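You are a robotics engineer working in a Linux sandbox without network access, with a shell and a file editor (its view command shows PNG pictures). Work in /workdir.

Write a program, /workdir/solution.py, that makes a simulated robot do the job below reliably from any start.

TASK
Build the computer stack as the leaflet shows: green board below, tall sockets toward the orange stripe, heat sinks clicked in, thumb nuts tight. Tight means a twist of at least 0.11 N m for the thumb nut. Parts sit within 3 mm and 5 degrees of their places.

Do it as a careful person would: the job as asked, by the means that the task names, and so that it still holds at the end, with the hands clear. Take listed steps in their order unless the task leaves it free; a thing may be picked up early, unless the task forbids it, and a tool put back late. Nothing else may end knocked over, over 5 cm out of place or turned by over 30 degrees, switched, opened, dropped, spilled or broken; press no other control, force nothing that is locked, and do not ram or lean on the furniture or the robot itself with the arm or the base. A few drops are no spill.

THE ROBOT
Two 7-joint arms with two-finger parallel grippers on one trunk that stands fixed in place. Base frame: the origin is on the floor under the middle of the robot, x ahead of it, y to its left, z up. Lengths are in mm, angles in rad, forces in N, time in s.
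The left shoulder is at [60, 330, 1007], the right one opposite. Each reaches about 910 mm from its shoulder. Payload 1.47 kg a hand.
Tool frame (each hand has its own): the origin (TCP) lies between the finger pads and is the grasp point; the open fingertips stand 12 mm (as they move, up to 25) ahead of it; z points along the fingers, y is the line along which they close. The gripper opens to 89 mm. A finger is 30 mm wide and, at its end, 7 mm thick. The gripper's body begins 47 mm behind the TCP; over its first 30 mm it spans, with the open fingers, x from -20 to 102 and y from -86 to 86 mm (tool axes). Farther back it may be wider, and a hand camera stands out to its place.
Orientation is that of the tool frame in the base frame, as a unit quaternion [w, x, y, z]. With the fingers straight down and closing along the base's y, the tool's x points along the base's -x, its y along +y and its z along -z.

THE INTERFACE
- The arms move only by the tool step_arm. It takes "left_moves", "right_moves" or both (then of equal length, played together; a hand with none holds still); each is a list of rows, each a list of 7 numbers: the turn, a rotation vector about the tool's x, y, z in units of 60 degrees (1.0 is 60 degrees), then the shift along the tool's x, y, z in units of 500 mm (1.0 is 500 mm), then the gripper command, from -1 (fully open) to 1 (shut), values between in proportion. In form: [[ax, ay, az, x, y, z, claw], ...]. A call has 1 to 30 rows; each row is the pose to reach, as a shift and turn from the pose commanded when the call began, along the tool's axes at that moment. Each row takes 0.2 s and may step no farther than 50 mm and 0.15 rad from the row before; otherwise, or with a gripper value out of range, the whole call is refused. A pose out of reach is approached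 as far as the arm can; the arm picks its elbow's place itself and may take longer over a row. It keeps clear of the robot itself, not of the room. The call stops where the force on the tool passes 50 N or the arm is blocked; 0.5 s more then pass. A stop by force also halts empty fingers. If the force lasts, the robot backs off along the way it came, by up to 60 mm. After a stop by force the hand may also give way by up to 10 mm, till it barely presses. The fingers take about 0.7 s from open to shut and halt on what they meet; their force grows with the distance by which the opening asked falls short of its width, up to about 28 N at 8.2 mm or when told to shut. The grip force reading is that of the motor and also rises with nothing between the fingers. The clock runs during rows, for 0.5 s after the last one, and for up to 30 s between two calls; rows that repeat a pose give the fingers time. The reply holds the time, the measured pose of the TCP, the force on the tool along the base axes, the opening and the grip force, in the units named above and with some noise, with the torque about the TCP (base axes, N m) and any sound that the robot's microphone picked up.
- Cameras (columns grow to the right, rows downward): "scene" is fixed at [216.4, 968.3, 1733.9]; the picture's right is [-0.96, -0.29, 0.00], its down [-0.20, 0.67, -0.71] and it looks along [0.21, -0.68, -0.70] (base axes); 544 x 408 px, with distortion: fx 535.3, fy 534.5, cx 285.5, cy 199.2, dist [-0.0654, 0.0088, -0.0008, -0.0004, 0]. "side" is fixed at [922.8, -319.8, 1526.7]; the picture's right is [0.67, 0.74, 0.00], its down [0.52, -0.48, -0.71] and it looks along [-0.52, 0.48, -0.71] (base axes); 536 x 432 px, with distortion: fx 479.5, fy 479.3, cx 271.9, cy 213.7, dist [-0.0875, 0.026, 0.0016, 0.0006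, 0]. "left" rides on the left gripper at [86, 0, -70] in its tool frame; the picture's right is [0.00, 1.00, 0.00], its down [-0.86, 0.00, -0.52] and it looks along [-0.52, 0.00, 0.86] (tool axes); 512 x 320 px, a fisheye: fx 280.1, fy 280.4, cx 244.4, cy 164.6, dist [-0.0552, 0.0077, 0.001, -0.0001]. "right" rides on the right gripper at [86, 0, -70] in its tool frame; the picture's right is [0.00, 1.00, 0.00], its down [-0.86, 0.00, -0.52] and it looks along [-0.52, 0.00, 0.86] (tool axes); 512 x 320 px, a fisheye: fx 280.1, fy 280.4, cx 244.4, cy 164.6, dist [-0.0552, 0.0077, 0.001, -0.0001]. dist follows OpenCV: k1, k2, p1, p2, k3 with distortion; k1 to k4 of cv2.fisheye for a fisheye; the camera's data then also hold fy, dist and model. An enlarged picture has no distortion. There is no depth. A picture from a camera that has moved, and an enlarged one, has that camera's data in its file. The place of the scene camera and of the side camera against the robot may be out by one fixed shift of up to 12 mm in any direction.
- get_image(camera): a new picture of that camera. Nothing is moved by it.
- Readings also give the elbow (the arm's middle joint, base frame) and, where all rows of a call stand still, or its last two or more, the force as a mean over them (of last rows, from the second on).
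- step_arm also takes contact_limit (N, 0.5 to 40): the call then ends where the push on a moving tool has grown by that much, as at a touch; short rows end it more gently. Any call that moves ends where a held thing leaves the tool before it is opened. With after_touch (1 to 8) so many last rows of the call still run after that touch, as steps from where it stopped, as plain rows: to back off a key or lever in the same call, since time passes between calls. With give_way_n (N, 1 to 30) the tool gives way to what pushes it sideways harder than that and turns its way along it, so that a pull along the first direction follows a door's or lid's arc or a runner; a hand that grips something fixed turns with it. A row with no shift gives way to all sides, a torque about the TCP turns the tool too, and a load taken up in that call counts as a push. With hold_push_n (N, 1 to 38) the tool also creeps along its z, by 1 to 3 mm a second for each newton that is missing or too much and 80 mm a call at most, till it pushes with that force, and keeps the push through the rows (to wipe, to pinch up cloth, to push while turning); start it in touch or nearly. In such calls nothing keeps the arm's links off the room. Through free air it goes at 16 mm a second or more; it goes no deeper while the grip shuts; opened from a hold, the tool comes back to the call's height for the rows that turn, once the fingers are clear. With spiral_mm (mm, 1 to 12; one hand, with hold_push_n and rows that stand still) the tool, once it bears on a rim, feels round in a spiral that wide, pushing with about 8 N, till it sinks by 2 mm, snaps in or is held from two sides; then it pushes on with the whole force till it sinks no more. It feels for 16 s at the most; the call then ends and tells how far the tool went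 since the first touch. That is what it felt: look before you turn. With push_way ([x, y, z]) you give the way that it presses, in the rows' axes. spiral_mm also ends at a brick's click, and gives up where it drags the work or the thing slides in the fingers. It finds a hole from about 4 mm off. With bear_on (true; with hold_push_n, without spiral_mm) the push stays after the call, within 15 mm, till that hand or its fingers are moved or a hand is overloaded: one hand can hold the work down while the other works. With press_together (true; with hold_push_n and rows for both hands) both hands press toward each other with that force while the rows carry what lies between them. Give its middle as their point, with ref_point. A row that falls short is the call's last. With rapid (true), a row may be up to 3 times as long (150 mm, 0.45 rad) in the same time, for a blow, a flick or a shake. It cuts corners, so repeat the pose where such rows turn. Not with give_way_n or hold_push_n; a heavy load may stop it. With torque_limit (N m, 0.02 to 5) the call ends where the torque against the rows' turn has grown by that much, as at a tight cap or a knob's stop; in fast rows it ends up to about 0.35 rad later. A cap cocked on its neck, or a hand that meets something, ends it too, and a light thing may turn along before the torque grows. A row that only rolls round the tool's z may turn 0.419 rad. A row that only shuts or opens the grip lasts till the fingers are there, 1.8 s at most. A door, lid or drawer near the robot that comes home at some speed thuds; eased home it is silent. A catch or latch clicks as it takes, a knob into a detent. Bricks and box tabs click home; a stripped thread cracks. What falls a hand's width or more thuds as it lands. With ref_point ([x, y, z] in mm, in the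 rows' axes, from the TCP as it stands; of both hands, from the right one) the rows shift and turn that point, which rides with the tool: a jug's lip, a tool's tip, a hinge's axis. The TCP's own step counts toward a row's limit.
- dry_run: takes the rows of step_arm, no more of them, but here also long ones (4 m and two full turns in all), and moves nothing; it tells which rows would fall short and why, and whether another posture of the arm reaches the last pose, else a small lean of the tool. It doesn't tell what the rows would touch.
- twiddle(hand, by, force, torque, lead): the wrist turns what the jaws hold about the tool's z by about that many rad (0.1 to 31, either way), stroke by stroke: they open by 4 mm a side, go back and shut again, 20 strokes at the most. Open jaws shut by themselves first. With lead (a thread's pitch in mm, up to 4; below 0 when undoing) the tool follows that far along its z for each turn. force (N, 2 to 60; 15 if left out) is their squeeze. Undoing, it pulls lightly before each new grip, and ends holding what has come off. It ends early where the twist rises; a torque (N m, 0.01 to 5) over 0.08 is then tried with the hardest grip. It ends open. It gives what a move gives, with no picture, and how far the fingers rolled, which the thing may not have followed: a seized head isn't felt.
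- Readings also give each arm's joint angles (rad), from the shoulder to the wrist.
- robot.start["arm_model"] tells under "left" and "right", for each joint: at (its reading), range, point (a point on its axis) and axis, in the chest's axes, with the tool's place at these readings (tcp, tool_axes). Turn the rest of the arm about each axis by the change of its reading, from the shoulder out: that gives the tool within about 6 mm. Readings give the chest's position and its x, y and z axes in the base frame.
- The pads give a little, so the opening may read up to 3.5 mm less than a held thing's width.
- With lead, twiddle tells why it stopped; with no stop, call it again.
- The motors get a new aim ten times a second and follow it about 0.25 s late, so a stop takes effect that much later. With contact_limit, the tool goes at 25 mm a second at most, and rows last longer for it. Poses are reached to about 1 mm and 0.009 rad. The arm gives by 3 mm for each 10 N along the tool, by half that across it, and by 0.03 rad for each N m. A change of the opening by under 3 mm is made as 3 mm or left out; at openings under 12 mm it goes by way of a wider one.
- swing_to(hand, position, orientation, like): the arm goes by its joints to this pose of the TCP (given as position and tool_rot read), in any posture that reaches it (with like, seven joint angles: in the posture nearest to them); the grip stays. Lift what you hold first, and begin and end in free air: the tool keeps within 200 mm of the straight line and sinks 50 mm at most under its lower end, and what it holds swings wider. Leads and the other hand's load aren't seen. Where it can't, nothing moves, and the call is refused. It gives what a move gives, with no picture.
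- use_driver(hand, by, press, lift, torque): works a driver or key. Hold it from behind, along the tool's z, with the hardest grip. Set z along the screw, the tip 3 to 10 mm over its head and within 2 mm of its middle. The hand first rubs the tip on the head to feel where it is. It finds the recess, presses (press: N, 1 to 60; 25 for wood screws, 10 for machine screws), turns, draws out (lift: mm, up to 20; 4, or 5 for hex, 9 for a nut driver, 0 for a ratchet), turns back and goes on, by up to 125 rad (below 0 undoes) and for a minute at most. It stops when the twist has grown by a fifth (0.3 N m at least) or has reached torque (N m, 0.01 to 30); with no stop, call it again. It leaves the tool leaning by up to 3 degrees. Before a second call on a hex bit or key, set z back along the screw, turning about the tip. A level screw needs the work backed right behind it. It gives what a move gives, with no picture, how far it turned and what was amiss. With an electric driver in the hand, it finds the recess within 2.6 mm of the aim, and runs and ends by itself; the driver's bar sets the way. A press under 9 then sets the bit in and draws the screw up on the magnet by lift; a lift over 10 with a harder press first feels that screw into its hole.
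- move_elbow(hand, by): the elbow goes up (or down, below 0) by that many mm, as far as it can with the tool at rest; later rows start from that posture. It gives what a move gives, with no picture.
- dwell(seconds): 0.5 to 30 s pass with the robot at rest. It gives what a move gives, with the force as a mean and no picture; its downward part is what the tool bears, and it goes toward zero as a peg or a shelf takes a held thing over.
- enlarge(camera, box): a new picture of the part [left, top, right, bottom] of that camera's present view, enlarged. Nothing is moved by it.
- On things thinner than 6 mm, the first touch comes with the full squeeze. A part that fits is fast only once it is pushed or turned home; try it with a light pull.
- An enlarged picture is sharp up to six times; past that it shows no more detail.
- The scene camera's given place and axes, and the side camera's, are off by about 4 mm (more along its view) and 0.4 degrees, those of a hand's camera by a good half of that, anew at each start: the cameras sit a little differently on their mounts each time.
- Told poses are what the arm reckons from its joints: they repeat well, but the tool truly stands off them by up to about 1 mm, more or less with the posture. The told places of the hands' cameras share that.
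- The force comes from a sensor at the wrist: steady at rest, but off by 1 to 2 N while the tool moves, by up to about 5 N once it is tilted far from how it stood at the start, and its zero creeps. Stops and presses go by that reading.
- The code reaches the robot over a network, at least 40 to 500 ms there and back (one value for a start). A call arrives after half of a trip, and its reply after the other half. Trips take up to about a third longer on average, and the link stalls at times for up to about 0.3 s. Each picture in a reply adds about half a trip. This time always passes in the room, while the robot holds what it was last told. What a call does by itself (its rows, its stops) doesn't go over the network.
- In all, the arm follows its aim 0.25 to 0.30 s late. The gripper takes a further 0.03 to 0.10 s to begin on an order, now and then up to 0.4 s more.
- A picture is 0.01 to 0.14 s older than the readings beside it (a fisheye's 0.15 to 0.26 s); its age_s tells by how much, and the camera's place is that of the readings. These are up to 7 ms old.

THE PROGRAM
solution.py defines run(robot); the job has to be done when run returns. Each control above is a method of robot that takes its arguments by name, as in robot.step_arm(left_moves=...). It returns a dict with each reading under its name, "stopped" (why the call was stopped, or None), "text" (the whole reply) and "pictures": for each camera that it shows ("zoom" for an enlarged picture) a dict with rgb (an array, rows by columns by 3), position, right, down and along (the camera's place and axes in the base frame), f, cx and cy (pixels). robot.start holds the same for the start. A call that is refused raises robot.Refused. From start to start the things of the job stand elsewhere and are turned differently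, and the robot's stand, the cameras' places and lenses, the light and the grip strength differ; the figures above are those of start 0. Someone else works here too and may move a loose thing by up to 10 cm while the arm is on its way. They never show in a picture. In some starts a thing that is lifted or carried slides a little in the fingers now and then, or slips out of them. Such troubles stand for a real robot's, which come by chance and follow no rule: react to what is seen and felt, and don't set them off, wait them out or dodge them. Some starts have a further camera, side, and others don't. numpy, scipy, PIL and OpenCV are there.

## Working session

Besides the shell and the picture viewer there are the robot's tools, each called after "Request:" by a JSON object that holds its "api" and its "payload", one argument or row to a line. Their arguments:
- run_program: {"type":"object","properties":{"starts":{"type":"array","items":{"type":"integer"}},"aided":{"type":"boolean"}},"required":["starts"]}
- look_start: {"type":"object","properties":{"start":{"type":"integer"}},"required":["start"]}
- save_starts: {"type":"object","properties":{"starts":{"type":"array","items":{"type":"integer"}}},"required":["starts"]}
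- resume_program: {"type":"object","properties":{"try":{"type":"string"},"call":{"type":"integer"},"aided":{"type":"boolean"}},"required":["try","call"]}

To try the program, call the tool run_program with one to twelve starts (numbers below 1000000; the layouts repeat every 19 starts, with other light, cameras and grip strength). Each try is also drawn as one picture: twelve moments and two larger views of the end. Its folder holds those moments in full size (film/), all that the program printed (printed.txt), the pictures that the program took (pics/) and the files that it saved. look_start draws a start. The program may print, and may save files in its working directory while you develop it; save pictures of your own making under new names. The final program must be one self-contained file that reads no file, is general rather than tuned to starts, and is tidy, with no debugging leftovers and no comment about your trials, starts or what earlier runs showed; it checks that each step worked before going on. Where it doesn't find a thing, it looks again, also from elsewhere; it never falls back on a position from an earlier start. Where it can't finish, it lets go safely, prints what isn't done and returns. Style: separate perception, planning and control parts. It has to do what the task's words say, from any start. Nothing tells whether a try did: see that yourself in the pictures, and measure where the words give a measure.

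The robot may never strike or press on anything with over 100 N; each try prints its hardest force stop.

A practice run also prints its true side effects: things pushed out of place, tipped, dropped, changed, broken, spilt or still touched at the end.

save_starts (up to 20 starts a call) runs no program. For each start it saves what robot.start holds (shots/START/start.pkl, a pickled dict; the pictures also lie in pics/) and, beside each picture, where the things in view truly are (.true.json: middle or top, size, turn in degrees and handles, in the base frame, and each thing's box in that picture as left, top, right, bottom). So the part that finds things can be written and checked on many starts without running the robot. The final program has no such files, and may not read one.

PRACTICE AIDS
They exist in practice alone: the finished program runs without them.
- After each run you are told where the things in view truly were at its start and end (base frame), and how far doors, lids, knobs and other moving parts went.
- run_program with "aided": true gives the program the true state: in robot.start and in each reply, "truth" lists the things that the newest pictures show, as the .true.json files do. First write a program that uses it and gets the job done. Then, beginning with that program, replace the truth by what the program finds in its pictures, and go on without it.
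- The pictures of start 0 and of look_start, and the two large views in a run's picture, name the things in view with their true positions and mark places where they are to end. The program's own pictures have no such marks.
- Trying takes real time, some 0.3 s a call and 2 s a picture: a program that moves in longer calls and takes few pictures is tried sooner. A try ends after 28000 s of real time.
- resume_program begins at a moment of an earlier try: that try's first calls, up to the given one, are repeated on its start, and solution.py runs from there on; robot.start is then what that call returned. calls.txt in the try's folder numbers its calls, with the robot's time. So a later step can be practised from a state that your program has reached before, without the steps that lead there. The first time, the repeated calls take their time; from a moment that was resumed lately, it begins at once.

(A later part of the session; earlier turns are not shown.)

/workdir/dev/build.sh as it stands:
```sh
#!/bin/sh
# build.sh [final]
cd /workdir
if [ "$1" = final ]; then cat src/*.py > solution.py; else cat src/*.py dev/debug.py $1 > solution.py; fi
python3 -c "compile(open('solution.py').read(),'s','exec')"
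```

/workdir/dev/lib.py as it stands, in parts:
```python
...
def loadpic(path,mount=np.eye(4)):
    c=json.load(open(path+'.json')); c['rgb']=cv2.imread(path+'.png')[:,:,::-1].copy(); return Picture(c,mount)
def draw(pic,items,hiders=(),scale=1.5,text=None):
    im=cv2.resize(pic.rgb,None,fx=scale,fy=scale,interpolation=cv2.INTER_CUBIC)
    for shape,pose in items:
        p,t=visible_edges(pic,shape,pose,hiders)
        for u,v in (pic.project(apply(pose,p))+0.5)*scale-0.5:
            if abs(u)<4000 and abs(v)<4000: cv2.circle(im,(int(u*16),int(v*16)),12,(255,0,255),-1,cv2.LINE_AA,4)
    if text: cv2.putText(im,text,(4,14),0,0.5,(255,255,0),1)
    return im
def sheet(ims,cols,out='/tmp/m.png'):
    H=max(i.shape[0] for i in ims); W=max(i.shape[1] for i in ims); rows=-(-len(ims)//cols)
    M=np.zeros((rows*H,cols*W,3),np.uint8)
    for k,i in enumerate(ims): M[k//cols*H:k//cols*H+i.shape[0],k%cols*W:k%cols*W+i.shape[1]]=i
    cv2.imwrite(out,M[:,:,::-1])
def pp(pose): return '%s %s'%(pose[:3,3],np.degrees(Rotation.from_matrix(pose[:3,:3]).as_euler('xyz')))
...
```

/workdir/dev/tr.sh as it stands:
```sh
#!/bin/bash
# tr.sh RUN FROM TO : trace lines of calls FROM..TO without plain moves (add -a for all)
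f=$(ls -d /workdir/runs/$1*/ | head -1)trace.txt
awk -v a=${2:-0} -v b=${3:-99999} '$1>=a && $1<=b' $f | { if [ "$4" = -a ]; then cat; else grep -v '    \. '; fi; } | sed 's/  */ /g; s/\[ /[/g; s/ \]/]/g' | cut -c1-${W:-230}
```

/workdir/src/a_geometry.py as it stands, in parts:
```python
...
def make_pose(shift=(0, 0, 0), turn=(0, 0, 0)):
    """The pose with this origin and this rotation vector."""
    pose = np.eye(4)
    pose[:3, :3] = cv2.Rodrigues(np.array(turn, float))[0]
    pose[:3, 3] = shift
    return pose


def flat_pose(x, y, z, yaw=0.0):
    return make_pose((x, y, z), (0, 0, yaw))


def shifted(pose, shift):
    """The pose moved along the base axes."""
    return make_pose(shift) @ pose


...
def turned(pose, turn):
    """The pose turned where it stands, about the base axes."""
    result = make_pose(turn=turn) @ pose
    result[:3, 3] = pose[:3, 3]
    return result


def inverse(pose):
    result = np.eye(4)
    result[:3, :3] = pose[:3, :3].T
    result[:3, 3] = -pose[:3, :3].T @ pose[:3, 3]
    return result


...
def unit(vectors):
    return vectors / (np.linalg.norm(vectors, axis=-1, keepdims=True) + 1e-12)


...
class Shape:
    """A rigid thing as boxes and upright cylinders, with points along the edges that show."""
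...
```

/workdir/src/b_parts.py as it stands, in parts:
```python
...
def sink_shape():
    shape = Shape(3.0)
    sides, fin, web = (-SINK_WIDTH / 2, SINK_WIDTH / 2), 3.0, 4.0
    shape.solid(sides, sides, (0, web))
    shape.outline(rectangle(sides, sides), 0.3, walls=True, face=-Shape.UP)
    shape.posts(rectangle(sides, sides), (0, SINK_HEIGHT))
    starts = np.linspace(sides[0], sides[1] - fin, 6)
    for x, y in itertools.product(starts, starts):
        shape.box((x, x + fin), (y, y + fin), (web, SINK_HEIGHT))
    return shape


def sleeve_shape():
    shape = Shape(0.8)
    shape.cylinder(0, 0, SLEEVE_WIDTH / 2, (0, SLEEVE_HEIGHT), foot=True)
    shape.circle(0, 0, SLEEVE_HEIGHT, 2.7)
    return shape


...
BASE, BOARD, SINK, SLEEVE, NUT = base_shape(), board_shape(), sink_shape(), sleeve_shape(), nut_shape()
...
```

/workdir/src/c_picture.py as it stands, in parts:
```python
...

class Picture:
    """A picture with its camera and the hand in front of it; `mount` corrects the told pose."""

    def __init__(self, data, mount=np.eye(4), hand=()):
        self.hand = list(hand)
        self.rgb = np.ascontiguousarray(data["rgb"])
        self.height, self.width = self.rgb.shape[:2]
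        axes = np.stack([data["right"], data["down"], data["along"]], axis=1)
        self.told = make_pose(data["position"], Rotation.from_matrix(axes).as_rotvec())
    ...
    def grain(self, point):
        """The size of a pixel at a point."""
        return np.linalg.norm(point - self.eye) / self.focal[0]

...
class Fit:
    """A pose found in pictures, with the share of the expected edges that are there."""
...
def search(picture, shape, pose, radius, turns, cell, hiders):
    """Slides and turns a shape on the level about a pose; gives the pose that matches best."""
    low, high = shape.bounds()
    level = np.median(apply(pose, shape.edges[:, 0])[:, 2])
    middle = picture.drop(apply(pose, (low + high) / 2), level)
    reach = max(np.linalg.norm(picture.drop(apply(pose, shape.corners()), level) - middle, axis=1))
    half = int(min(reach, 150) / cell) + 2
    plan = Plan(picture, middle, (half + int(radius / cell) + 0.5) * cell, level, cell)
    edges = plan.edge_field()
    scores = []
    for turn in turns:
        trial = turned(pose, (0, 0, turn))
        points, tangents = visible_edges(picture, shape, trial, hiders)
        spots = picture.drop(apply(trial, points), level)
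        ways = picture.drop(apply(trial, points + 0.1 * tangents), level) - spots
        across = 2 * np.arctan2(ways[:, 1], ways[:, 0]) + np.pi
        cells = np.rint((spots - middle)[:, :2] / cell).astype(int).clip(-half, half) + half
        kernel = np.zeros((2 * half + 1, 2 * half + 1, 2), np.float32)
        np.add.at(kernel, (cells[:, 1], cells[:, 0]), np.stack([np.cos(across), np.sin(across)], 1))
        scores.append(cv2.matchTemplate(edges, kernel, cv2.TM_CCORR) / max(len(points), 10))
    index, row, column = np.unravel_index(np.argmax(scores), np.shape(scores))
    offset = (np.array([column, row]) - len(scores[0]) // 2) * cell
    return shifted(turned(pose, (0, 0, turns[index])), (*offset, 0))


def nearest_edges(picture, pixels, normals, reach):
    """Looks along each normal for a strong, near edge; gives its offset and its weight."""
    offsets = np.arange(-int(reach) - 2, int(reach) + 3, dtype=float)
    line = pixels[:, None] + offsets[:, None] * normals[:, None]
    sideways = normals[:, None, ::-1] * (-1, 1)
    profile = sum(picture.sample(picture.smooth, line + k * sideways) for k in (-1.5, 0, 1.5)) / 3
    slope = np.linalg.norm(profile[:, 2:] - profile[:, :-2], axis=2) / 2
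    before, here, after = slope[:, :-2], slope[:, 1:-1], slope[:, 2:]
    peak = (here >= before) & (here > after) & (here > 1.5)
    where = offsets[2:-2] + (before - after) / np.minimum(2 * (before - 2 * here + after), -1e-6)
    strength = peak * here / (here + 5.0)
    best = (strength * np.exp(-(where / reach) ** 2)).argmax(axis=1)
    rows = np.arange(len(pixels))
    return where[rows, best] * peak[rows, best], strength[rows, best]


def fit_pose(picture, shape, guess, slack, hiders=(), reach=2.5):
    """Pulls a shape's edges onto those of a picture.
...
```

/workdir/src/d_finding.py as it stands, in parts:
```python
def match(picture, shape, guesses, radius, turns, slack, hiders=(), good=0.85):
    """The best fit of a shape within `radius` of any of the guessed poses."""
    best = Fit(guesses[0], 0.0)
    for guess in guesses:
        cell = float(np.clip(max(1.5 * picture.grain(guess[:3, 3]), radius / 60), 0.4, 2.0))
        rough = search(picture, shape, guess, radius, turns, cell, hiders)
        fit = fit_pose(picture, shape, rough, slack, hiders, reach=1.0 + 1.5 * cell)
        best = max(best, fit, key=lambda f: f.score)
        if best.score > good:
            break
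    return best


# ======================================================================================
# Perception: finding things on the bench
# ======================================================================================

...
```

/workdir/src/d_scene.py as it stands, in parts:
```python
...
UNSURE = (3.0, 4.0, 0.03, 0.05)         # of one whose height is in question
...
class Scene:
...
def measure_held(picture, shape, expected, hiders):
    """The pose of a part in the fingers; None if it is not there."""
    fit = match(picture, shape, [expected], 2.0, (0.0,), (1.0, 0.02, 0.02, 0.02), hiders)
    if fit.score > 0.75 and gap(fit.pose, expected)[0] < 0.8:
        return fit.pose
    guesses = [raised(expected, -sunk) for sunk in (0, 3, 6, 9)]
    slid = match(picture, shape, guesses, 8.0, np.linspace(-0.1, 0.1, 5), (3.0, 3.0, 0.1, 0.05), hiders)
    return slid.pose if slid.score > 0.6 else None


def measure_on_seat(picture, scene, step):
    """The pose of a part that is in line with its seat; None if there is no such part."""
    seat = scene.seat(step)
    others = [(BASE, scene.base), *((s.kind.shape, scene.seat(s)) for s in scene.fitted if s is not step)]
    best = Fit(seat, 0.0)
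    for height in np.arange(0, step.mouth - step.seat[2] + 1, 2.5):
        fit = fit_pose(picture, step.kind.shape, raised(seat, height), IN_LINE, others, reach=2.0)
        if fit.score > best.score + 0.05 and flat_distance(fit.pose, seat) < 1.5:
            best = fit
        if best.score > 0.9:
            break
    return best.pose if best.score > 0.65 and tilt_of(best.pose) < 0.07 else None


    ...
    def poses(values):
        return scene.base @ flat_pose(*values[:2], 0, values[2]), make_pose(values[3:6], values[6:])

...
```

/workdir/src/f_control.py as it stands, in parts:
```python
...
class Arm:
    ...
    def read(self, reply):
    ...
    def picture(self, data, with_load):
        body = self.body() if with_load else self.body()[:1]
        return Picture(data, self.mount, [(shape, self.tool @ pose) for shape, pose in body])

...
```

```bash
cd /workdir && ls runs/019_start42/pics/*.png | xargs -n1 basename | tr '\n' ' ' | cut -c1-1500; echo; W=150 dev/tr.sh 019_start42 126 134 -a;  W=150 dev/tr.sh 017_start4 108 121 -a
```

```text
000_left.png 000_right.png 000_scene.png 000_side.png 010_left.png 011_zoom.png 012_zoom.png 013_zoom.png 020_left.png 021_zoom.png 022_zoom.png 028_left.png 033_zoom.png 043_zoom.png 045_zoom.png 048_zoom.png 050_zoom.png 053_zoom.png 057_left.png 058_zoom.png 059_zoom.png 061_zoom.png 062_zoom.png 063_zoom.png 064_zoom.png 065_zoom.png 066_zoom.png 067_zoom.png 069_zoom.png 070_zoom.png 071_zoom.png 072_zoom.png 073_zoom.png 074_zoom.png 075_zoom.png 076_zoom.png 077_zoom.png 082_left.png 083_zoom.png 084_zoom.png 085_zoom.png 088_left.png 094_zoom.png 097_zoom.png 106_zoom.png 107_zoom.png 115_zoom.png 119_zoom.png 129_zoom.png 131_zoom.png 133_zoom.png 138_zoom.png 142_zoom.png 149_zoom.png 155_zoom.png 162_zoom.png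 163_zoom.png 164_zoom.png 173_zoom.png 176_zoom.png 177_zoom.png 186_zoom.png 187_zoom.png 190_right.png 191_zoom.png 192_zoom.png 193_zoom.png 194_zoom.png 195_zoom.png 196_zoom.png 197_zoom.png 198_zoom.png 199_zoom.png 200_zoom.png 201_zoom.png 202_zoom.png 203_zoom.png 207_right.png 208_zoom.png 209_zoom.png 210_zoom.png 211_zoom.png 212_zoom.png 215_right.png 216_zoom.png 217_zoom.png 218_zoom.png 221_right.png 222_zoom.png 223_zoom.png 224_zoom.png 225_zoom.png 229_right.png 230_zoom.png 231_zoom.png 232_zoom.png 234_zoom.png 237_right.png 238_zoom.png 239_zoom.png 240_zoom.png 241_zoom.png 244_right.png 245_zoom.png 246_zoom.png 247_zoom.png 248_zoom.png 257_zoom.png 264_zoom.png 271_zoom.png 272_zoom.png 273_zoom.png 

 126 208.8 . r step 4 [653.3 -106.6 773.4] F [-0.5 0. 0.4] Tz 0.01 w 38.0 q7 0.5 
 127 210.3 . r step 3 [653.3 -106.6 773.4] F [-0.3 0.4 0.6] Tz 0.01 w 28.1 q7 0.5 
 128 210.3 fit_pose SINK 0.99 [652.51 -106.35 740.82][0.02 -0.01 75.51] d [-0.65 0.32 0.] 0.0s
 129 212.4 . r step 5 [653.4 -106.7 788.8] F [-0.3 0.3 0.2] Tz 0.0 w 28.1 q7 0.5 
 129 212.4 > insert lower heat sink 
 130 213.9 . r step 4 [653.5 -105.6 879.] F [-0.4 0.3 0.3] Tz 0.01 w 28.1 q7 0.5 
 131 215.0 . r step 2 [653. -107.2 877.8] F [-0.3 0.2 0.2] Tz 0.02 w 28.1 q7 0.5 
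 132 216.9 . r step 6 [602.4 -11.2 878.2] F [-0.4 0.3 0.2] Tz 0.01 w 28.1 q7 1.3 
 133 218.3 . r step 3 [602.6 -11. 821.9] F [-0.4 0.4 0.4] Tz 0.01 w 28.1 q7 1.3 
 133 218.3 > check_load 
 134 218.3 match SINK 0.66 [603.93 -12.87 789.32][-0.05 -0.18 37.98] d [1.83 -2.53 -0.] 0.0s
 134 218.3 match SINK 0.81 [599.34 -7.19 785.88][2.48 -0.29 37.83] d [-2.75 3.14 -3.44] 0.2s
 134 218.3 < check_load [-5.13 0.33 36.][-177.31 0.19 -90.4]
 108 157.0 match SINK 0.94 [652.19 -107.5 737.2][0.36 -0.07 73.67] d [-1.6 3.97 2.5] 0.1s
 108 157.0 fit_pose SINK 0.93 [652.09 -107.48 736.92][0.02 -0. 73.69] d [0.03 -0.01 0.] 0.0s
 109 158.2 . r step 2 [651.8 -107.1 814.4] F [0.1 0.1 0.1] Tz 0.0 w 37.5 q7 0.4 
 110 160.6 r step 5 {'contact_limit': 5} [652.6 -107.7 769.4] F [0.1 -0.1 0.3] Tz 0.0 w 37.5 q7 0.3 
 111 162.0 . r step 4 [652.4 -107.8 769.7] F [0.1 0. 0.2] Tz -0.01 w 37.5 q7 0.3 
 112 163.4 . r step 3 [652.4 -107.8 769.7] F [0.2 -0.4 0.2] Tz 0.0 w 27.9 q7 0.3 
 113 163.4 fit_pose SINK 1.00 [651.8 -107.69 736.92][0.06 -0. 73.29] d [-0.29 -0.22 0.] 0.0s
 114 165.1 . r step 5 [652. -107.6 785.2] F [-0.1 0.1 -0.2] Tz -0.01 w 27.9 q7 0.3 
 114 165.1 > insert lower heat sink 
 115 166.6 . r step 4 [651.7 -107.5 875.3] F [-0.1 0. -0.4] Tz -0.01 w 27.9 q7 0.4 
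 116 167.6 . r step 2 [652.2 -108.1 873.8] F [-0.1 0. -0.1] Tz -0.01 w 27.9 q7 0.4 
 117 169.4 . r step 6 [601.9 -10.8 874.] F [-0.2 0. -0.2] Tz 0.0 w 27.9 q7 1.1 
 118 170.6 . r step 3 [601.7 -11. 816.4] F [0.1 0.1 -0.1] Tz 0.0 w 27.9 q7 1.1 
 118 170.6 > check_load 
 119 170.6 match SINK 0.99 [601.43 -11.02 783.62][0.12 -0.11 36.99] d [-0.06 -0.35 0.] 0.0s
 119 170.6 < check_load [-0.39 0.2 32.78][-179.47 0.16 -89.6]
 120 170.6 match BASE 0.78 [600.6 -9.29 736.92][-0.03 -0.07 127.57] d [-0.18 -0.2 0.01] 0.2s
 120 170.6 fit_pose BASE 0.77 [600.58 -9.27 736.93][-0.05 -0.12 127.6] d [-0.02 0.02 0.01] 0.0s
 121 170.6 fit_pose BOARD 0.77 [601.33 -9.73 758.92][-0.02 -0.04 127.65] d [0.74 -0.46 0.01] 0.0s
```

```bash
cd /workdir && cat > /tmp/a.py <<'EOF'
exec(open('/workdir/dev/lib.py').read())
d='/workdir/runs/019_start42/pics/'
ims=[cv2.resize(cv2.imread(d+n+'_zoom.png')[:,:,::-1],None,fx=1,fy=1) for n in('155','162','173','176')]
print([i.shape for i in ims])
sheet(ims,2)
EOF
python3 /tmp/a.py
```

```text
[(512, 512, 3), (512, 512, 3), (512, 512, 3), (512, 512, 3)]
```

View /tmp/m.png

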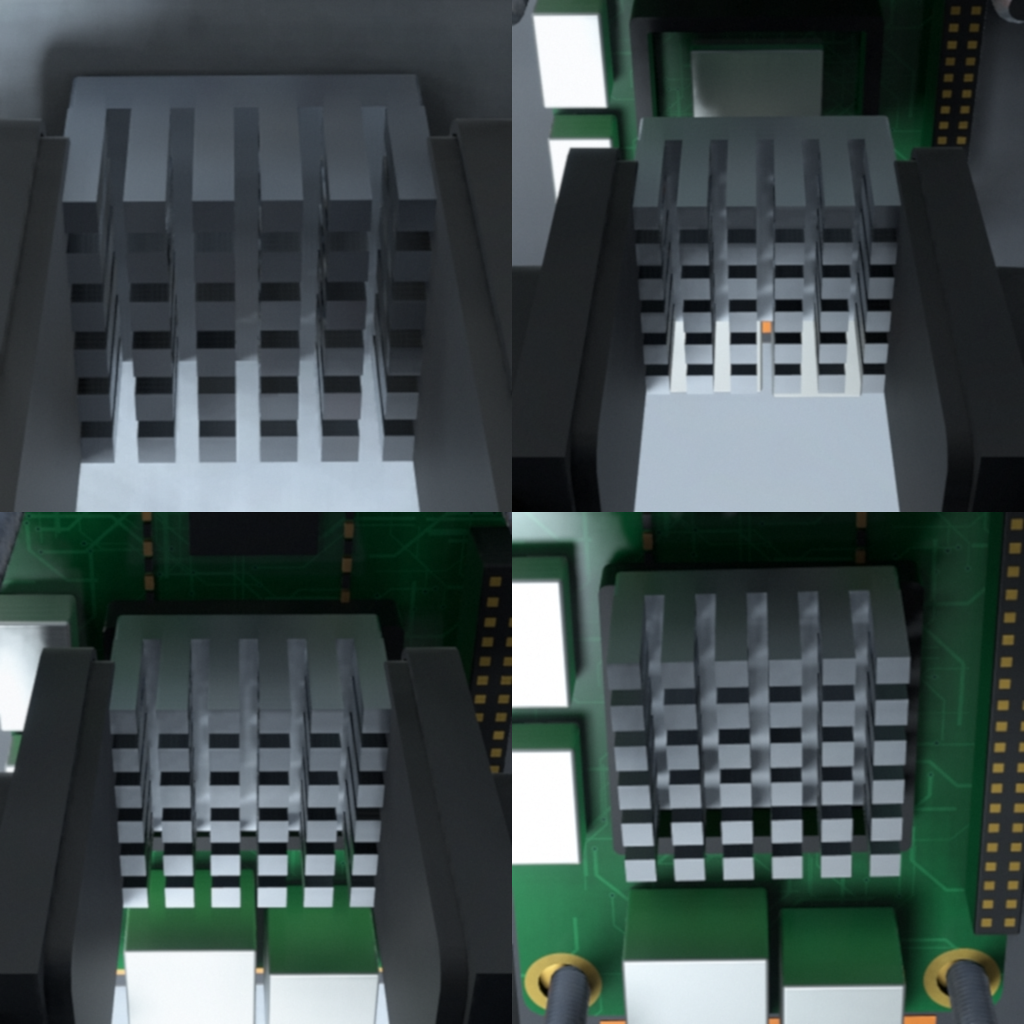

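```bash
cd /workdir && cat > /tmp/a.py <<'EOF'
exec(open('/workdir/dev/lib.py').read())
d='/workdir/runs/019_start42/pics/'
M=make_pose((-1.7,-1.67,1.78),np.radians((0.11,-0.01,-0.1)))
p0=loadpic(d+'155_zoom',M); p1=loadpic(d+'162_zoom',M)
P0=flat_pose(652.51,-106.35,740.82,np.radians(75.51))
P1=p1.pose@inverse(p0.pose)@P0
f=fit_pose(p1,SINK,P1,(1,0.02,0.02,0.02),reach=1.5); print(pp(P1),f.score,pp(f.pose))
for dz in(-6,-4,-3,-2,0,2,3):
  for dx in (-5,-3,0,3,5):
    g=P1@make_pose((0,dx,dz))
    f=fit_pose(p1,SINK,g,(3,3,0.1,0.05),reach=1.5); print('%.2f %s'%(f.score,(inverse(P1)@f.pose)[:3,3].round(1)),end=' | ')
  print()
sheet([draw(p0,[(SINK,P0)],scale=1),draw(p1,[(SINK,P1)],scale=1)],2)
EOF
python3 /tmp/a.py
```

```text
[602.02 -10.48 789.34] [ 0.01  0.1  38.14] 0.9202453987730062 [601.95 -10.46 789.34] [ 0.09  0.05 38.05]
0.64 [ 0.4 -5.3 -4.2] | 0.51 [ 0.2 -2.3 -7.4] | 0.50 [ 0.2 -1.2 -5.3] | 0.67 [-0.   0.5 -3.1] | 0.56 [ 0.1  2.7 -4.2] | 
0.52 [-0.2 -7.7 -2.5] | 0.52 [ 0.1 -4.8 -2.9] | 0.56 [-0.2 -2.6 -2.4] | 0.71 [-0.1  0.8 -1.7] | 0.93 [-0.   1.2 -1. ] | 
0.60 [-0.  -6.4 -1.6] | 0.79 [-0.1 -2.3 -2.3] | 0.70 [ 0.  -1.2 -1.7] | 0.95 [-0.1  0.8 -0.7] | 0.58 [ 0.1  2.9 -1.3] | 
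0.55 [ 0.2 -6.8 -1. ] | 0.79 [-0.1 -2.8 -1.8] | 0.64 [-0.  -0.6 -1.1] | 0.95 [-0.   0.7 -0.6] | 0.62 [ 0.   3.7 -0.4] | 
0.78 [-0.1 -3.8 -0.9] | 0.67 [ 0.  -1.5 -1.4] | 0.94 [-0.   0.3 -0.2] | 0.63 [ 0.   3.3 -0.1] | 0.74 [ 0.   5.4 -0.2] | 
0.66 [ 0.  -1.8 -1.1] | 0.93 [-0.   0.1 -0. ] | 0.61 [ 0.1  2.4 -0.5] | 0.72 [0.1 4.8 0.2] | 0.47 [ 0.2  7.4 -0.6] | 
0.60 [ 0.7 -2.4 -0.1] | 0.93 [-0.  0.  0.] | 0.61 [0.  2.8 0.3] | 0.71 [0.1 4.7 0.3] | 0.47 [0.  7.7 0.4] | 
```

View /tmp/m.png

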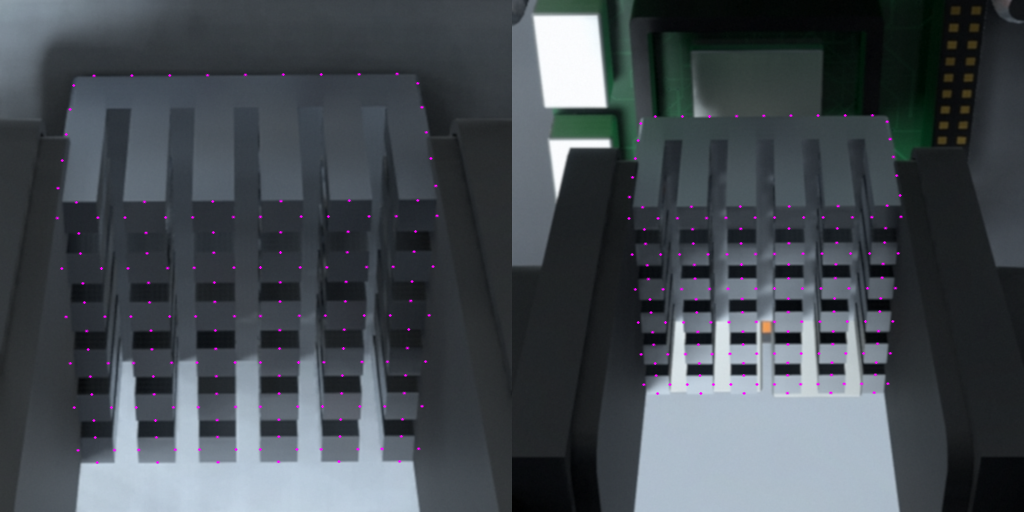

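```bash
cd /workdir && python3 - <<'EOF'
p='src/c_picture.py'; s=open(p).read()
s=s.replace('''    """Slides and turns a shape on the level about a pose; gives the pose that matches best."""''','''    """Slides and turns a shape on the level about a pose; gives the few poses that match best."""''')
a=s.index("    index, row, column = np.unravel_index"); b=s.index("def nearest_edges")
s=s[:a]+'''    best = np.max(scores, axis=0)
    rows, columns = np.nonzero((best == cv2.dilate(best, np.ones((3, 3)))) & (best >= 0.75 * best.max()))
    peaks = sorted(zip(rows, columns), key=lambda peak: -best[peak])[:5]
    return [shifted(turned(pose, (0, 0, turns[np.argmax([score[row, column] for score in scores])])),
                    (*(np.array([column, row]) - len(best) // 2) * cell, 0)) for row, column in peaks]


'''+s[b:]
open(p,'w').write(s)
p='src/d_finding.py'; s=open(p).read()
b=s.index('# =====')
m='''def match(picture, shape, guesses, radius, turns, slack, hiders=(), good=0.85):
    """The best fit of a shape within `radius` of any of the guessed poses."""
    best = Fit(guesses[0], 0.0)
    for guess in guesses:
        cell = float(np.clip(max(1.5 * picture.grain(guess[:3, 3]), radius / 60), 0.4, 2.0))
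        for rough in [*search(picture, shape, guess, radius, turns, cell, hiders), guess]:
            fit = fit_pose(picture, shape, rough, slack, hiders, reach=1.0 + 1.5 * cell)
            best = max(best, fit, key=lambda f: f.score)
            if best.score > SURE:
                return best
        if best.score > good:
            break
    return best


'''
open(p,'w').write(s[b:])
p='src/c_picture.py'; s=open(p).read()
s=s.replace('''class Picture:''','''SURE = 0.88     # a share of matching edges that no wrong pose reaches


class Picture:''',1)
open(p,'w').write(s+m)
p='src/b_parts.py'; s=open(p).read()
s=s.replace('''    shape = Shape(3.0)
    sides, fin, web''','''    shape = Shape(0.8)
    sides, fin, web''').replace('''    starts = np.linspace(sides[0], sides[1] - fin, 6)
''','''    shape.spacing = fin
    starts = np.linspace(sides[0], sides[1] - fin, 6)
''')
open(p,'w').write(s)
p='src/d_scene.py'; s=open(p).read()
s=s.replace('''    fit = match(picture, shape, [expected], 2.0, (0.0,), (1.0, 0.02, 0.02, 0.02), hiders)
''','''    fit = fit_pose(picture, shape, expected, (1.0, 0.02, 0.02, 0.02), hiders, reach=1.5)
''')
open(p,'w').write(s)
EOF
cat > /tmp/a.py <<'EOF'
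exec(open('/workdir/dev/lib.py').read())
import time
d='/workdir/runs/019_start42/pics/'
M=make_pose((-1.7,-1.67,1.78),np.radians((0.11,-0.01,-0.1)))
p0=loadpic(d+'155_zoom',M); p1=loadpic(d+'162_zoom',M); p2=loadpic(d+'173_zoom',M); p3=loadpic(d+'149_zoom',M); p4=loadpic(d+'176_zoom',M); p5=loadpic(d+'186_zoom',M)
P0=flat_pose(652.51,-106.35,740.82,np.radians(75.51))
P2=p2.pose@inverse(p0.pose)@P0
rng=np.random.default_rng(0)
for p,P in((p0,P0),(p1,p1.pose@inverse(p0.pose)@P0),(p2,P2),(p3,P0),(p4,P2),(p5,P2)):
    f0=fit_pose(p,SINK,P,UNSURE,reach=1.5); out=[]; t0=time.process_time()
    for k in range(12):
        g=shifted(turned(f0.pose,(0,0,rng.uniform(-.1,.1))),(*rng.uniform(-7,7,2),rng.uniform(-2,2)))
        f=match(p,SINK,[g],10.,np.linspace(-.15,.15,7),UNSURE); e=(f.pose-f0.pose)[:3,3]; s=unit(f0.pose[:3,3]-p.eye); out.append('%.2f/%.1f'%(f.score,np.linalg.norm(e-s*(e@s))))
    print('%.2f'%f0.score,*out,'%.1fs'%((time.process_time()-t0)/12))
EOF
python3 /tmp/a.py;  W=190 dev/tr.sh 019_start42 205 245 | grep -v 'match \(SLEEVE\|NUT\|HOLDER\|REST\|SINK\)' | tail -32
```

```text
0.92 0.92/0.0 0.92/0.0 0.92/0.0 0.92/0.0 0.94/0.0 0.93/0.0 0.92/0.0 0.92/0.0 0.92/0.0 0.95/0.0 0.92/0.0 0.92/0.0 0.0s
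0.94 0.93/0.0 0.94/0.0 0.93/0.0 0.93/0.0 0.94/0.0 0.95/0.0 0.93/0.0 0.94/0.0 0.94/0.0 0.94/0.0 0.94/0.0 0.93/0.0 0.0s
0.92 0.91/0.0 0.93/0.0 0.93/0.0 0.92/0.0 0.93/0.0 0.93/0.0 0.91/0.0 0.93/0.0 0.93/0.0 0.92/0.0 0.92/0.0 0.92/0.0 0.0s
0.94 0.94/0.0 0.94/0.0 0.94/0.0 0.94/0.0 0.94/0.0 0.94/0.0 0.94/0.0 0.94/0.0 0.94/0.0 0.94/0.0 0.94/0.0 0.94/0.0 0.0s
1.00 1.00/0.1 1.00/0.1 1.00/0.1 1.00/0.1 1.00/0.1 1.00/0.1 1.00/0.1 1.00/0.1 1.00/0.1 1.00/0.1 1.00/0.1 1.00/0.1 0.0s
0.82 0.75/4.9 0.74/0.2 0.77/4.6 0.75/0.2 0.74/0.1 0.76/0.2 0.75/0.2 0.73/0.2 0.74/0.2 0.73/0.2 0.74/0.1 0.72/0.2 0.1s
 215 297.4 < survey peg holder/0 [418. -60. 741.]; thumb nut/0 [449. -123. 749.]; thumb nut/0 [417. -92. 749.]; thumb nut/0 [386. -61. 749.]; thumb nut/0 [355. -30. 749.]; sleeve/0 [418. -28
 215 297.4 > bring lower heat sink
 215 297.4 > fitting lower heat sink 
 215 297.4 < fitting L cost 8.2 tip (0, 0, 8) at [750.89 30.14 775.72][-179.99 -11.46 -39.27] -> [598.88 -4.88 801.02][180. -11.46 -51.7]
 215 297.4 > take 
 215 297.4 > change_hands
 223 313.1 fit_pose SINK 0.94 [756.82 27.62 740.82][0.01 -0. 50.68] d [0.04 -0.04 0.] 0.0s
 225 317.0 l step 5 {'contact_limit': 5} [753.8 30.6 775.8] F [0.1 0.5 0.6] Tz -0.02 w 38.3 q7 -0.2 
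 229 321.6 fit_pose SINK 0.93 [756.96 27.58 740.82][0.01 -0. 50.76] d [0.14 -0.03 -0.] 0.0s
 230 323.6 > insert lower heat sink 
 235 332.3 > check_load 
 236 332.3 < check_load [-1.93 -0.48 34.91][-168.43 0.24 -90.15]
 237 332.3 match STACK 0.62 [602.1 -10.37 740.06][0.1 0.07 127.91] d [0.22 -1.68 -0.76] 0.2s
 237 332.3 fit_pose BASE 0.90 [601.76 -10.18 740.82][0.01 -0. 128.01] d [-0.55 0.4 -0.] 0.0s
 238 332.3 fit_pose BOARD 0.76 [602.64 -10.35 762.82][0.01 0.02 127.98] d [0.87 -0.17 -0.] 0.0s
 241 337.0 !! insert the arm does not get there
 241 337.0 !! bring the arm does not get there
 241 337.0 > take_stock 
 241 337.0 > free_hand
 241 337.0 Traceback (most recent call last):
```

```bash
cd /workdir && python3 - <<'EOF'
p='src/d_scene.py'; s=open(p).read()
s=s.replace("        if best.score > 0.9:\n            break","        if best.score > 0.8:\n            break")
open(p,'w').write(s)
EOF
dev/build.sh
```

```text
(no output)
```

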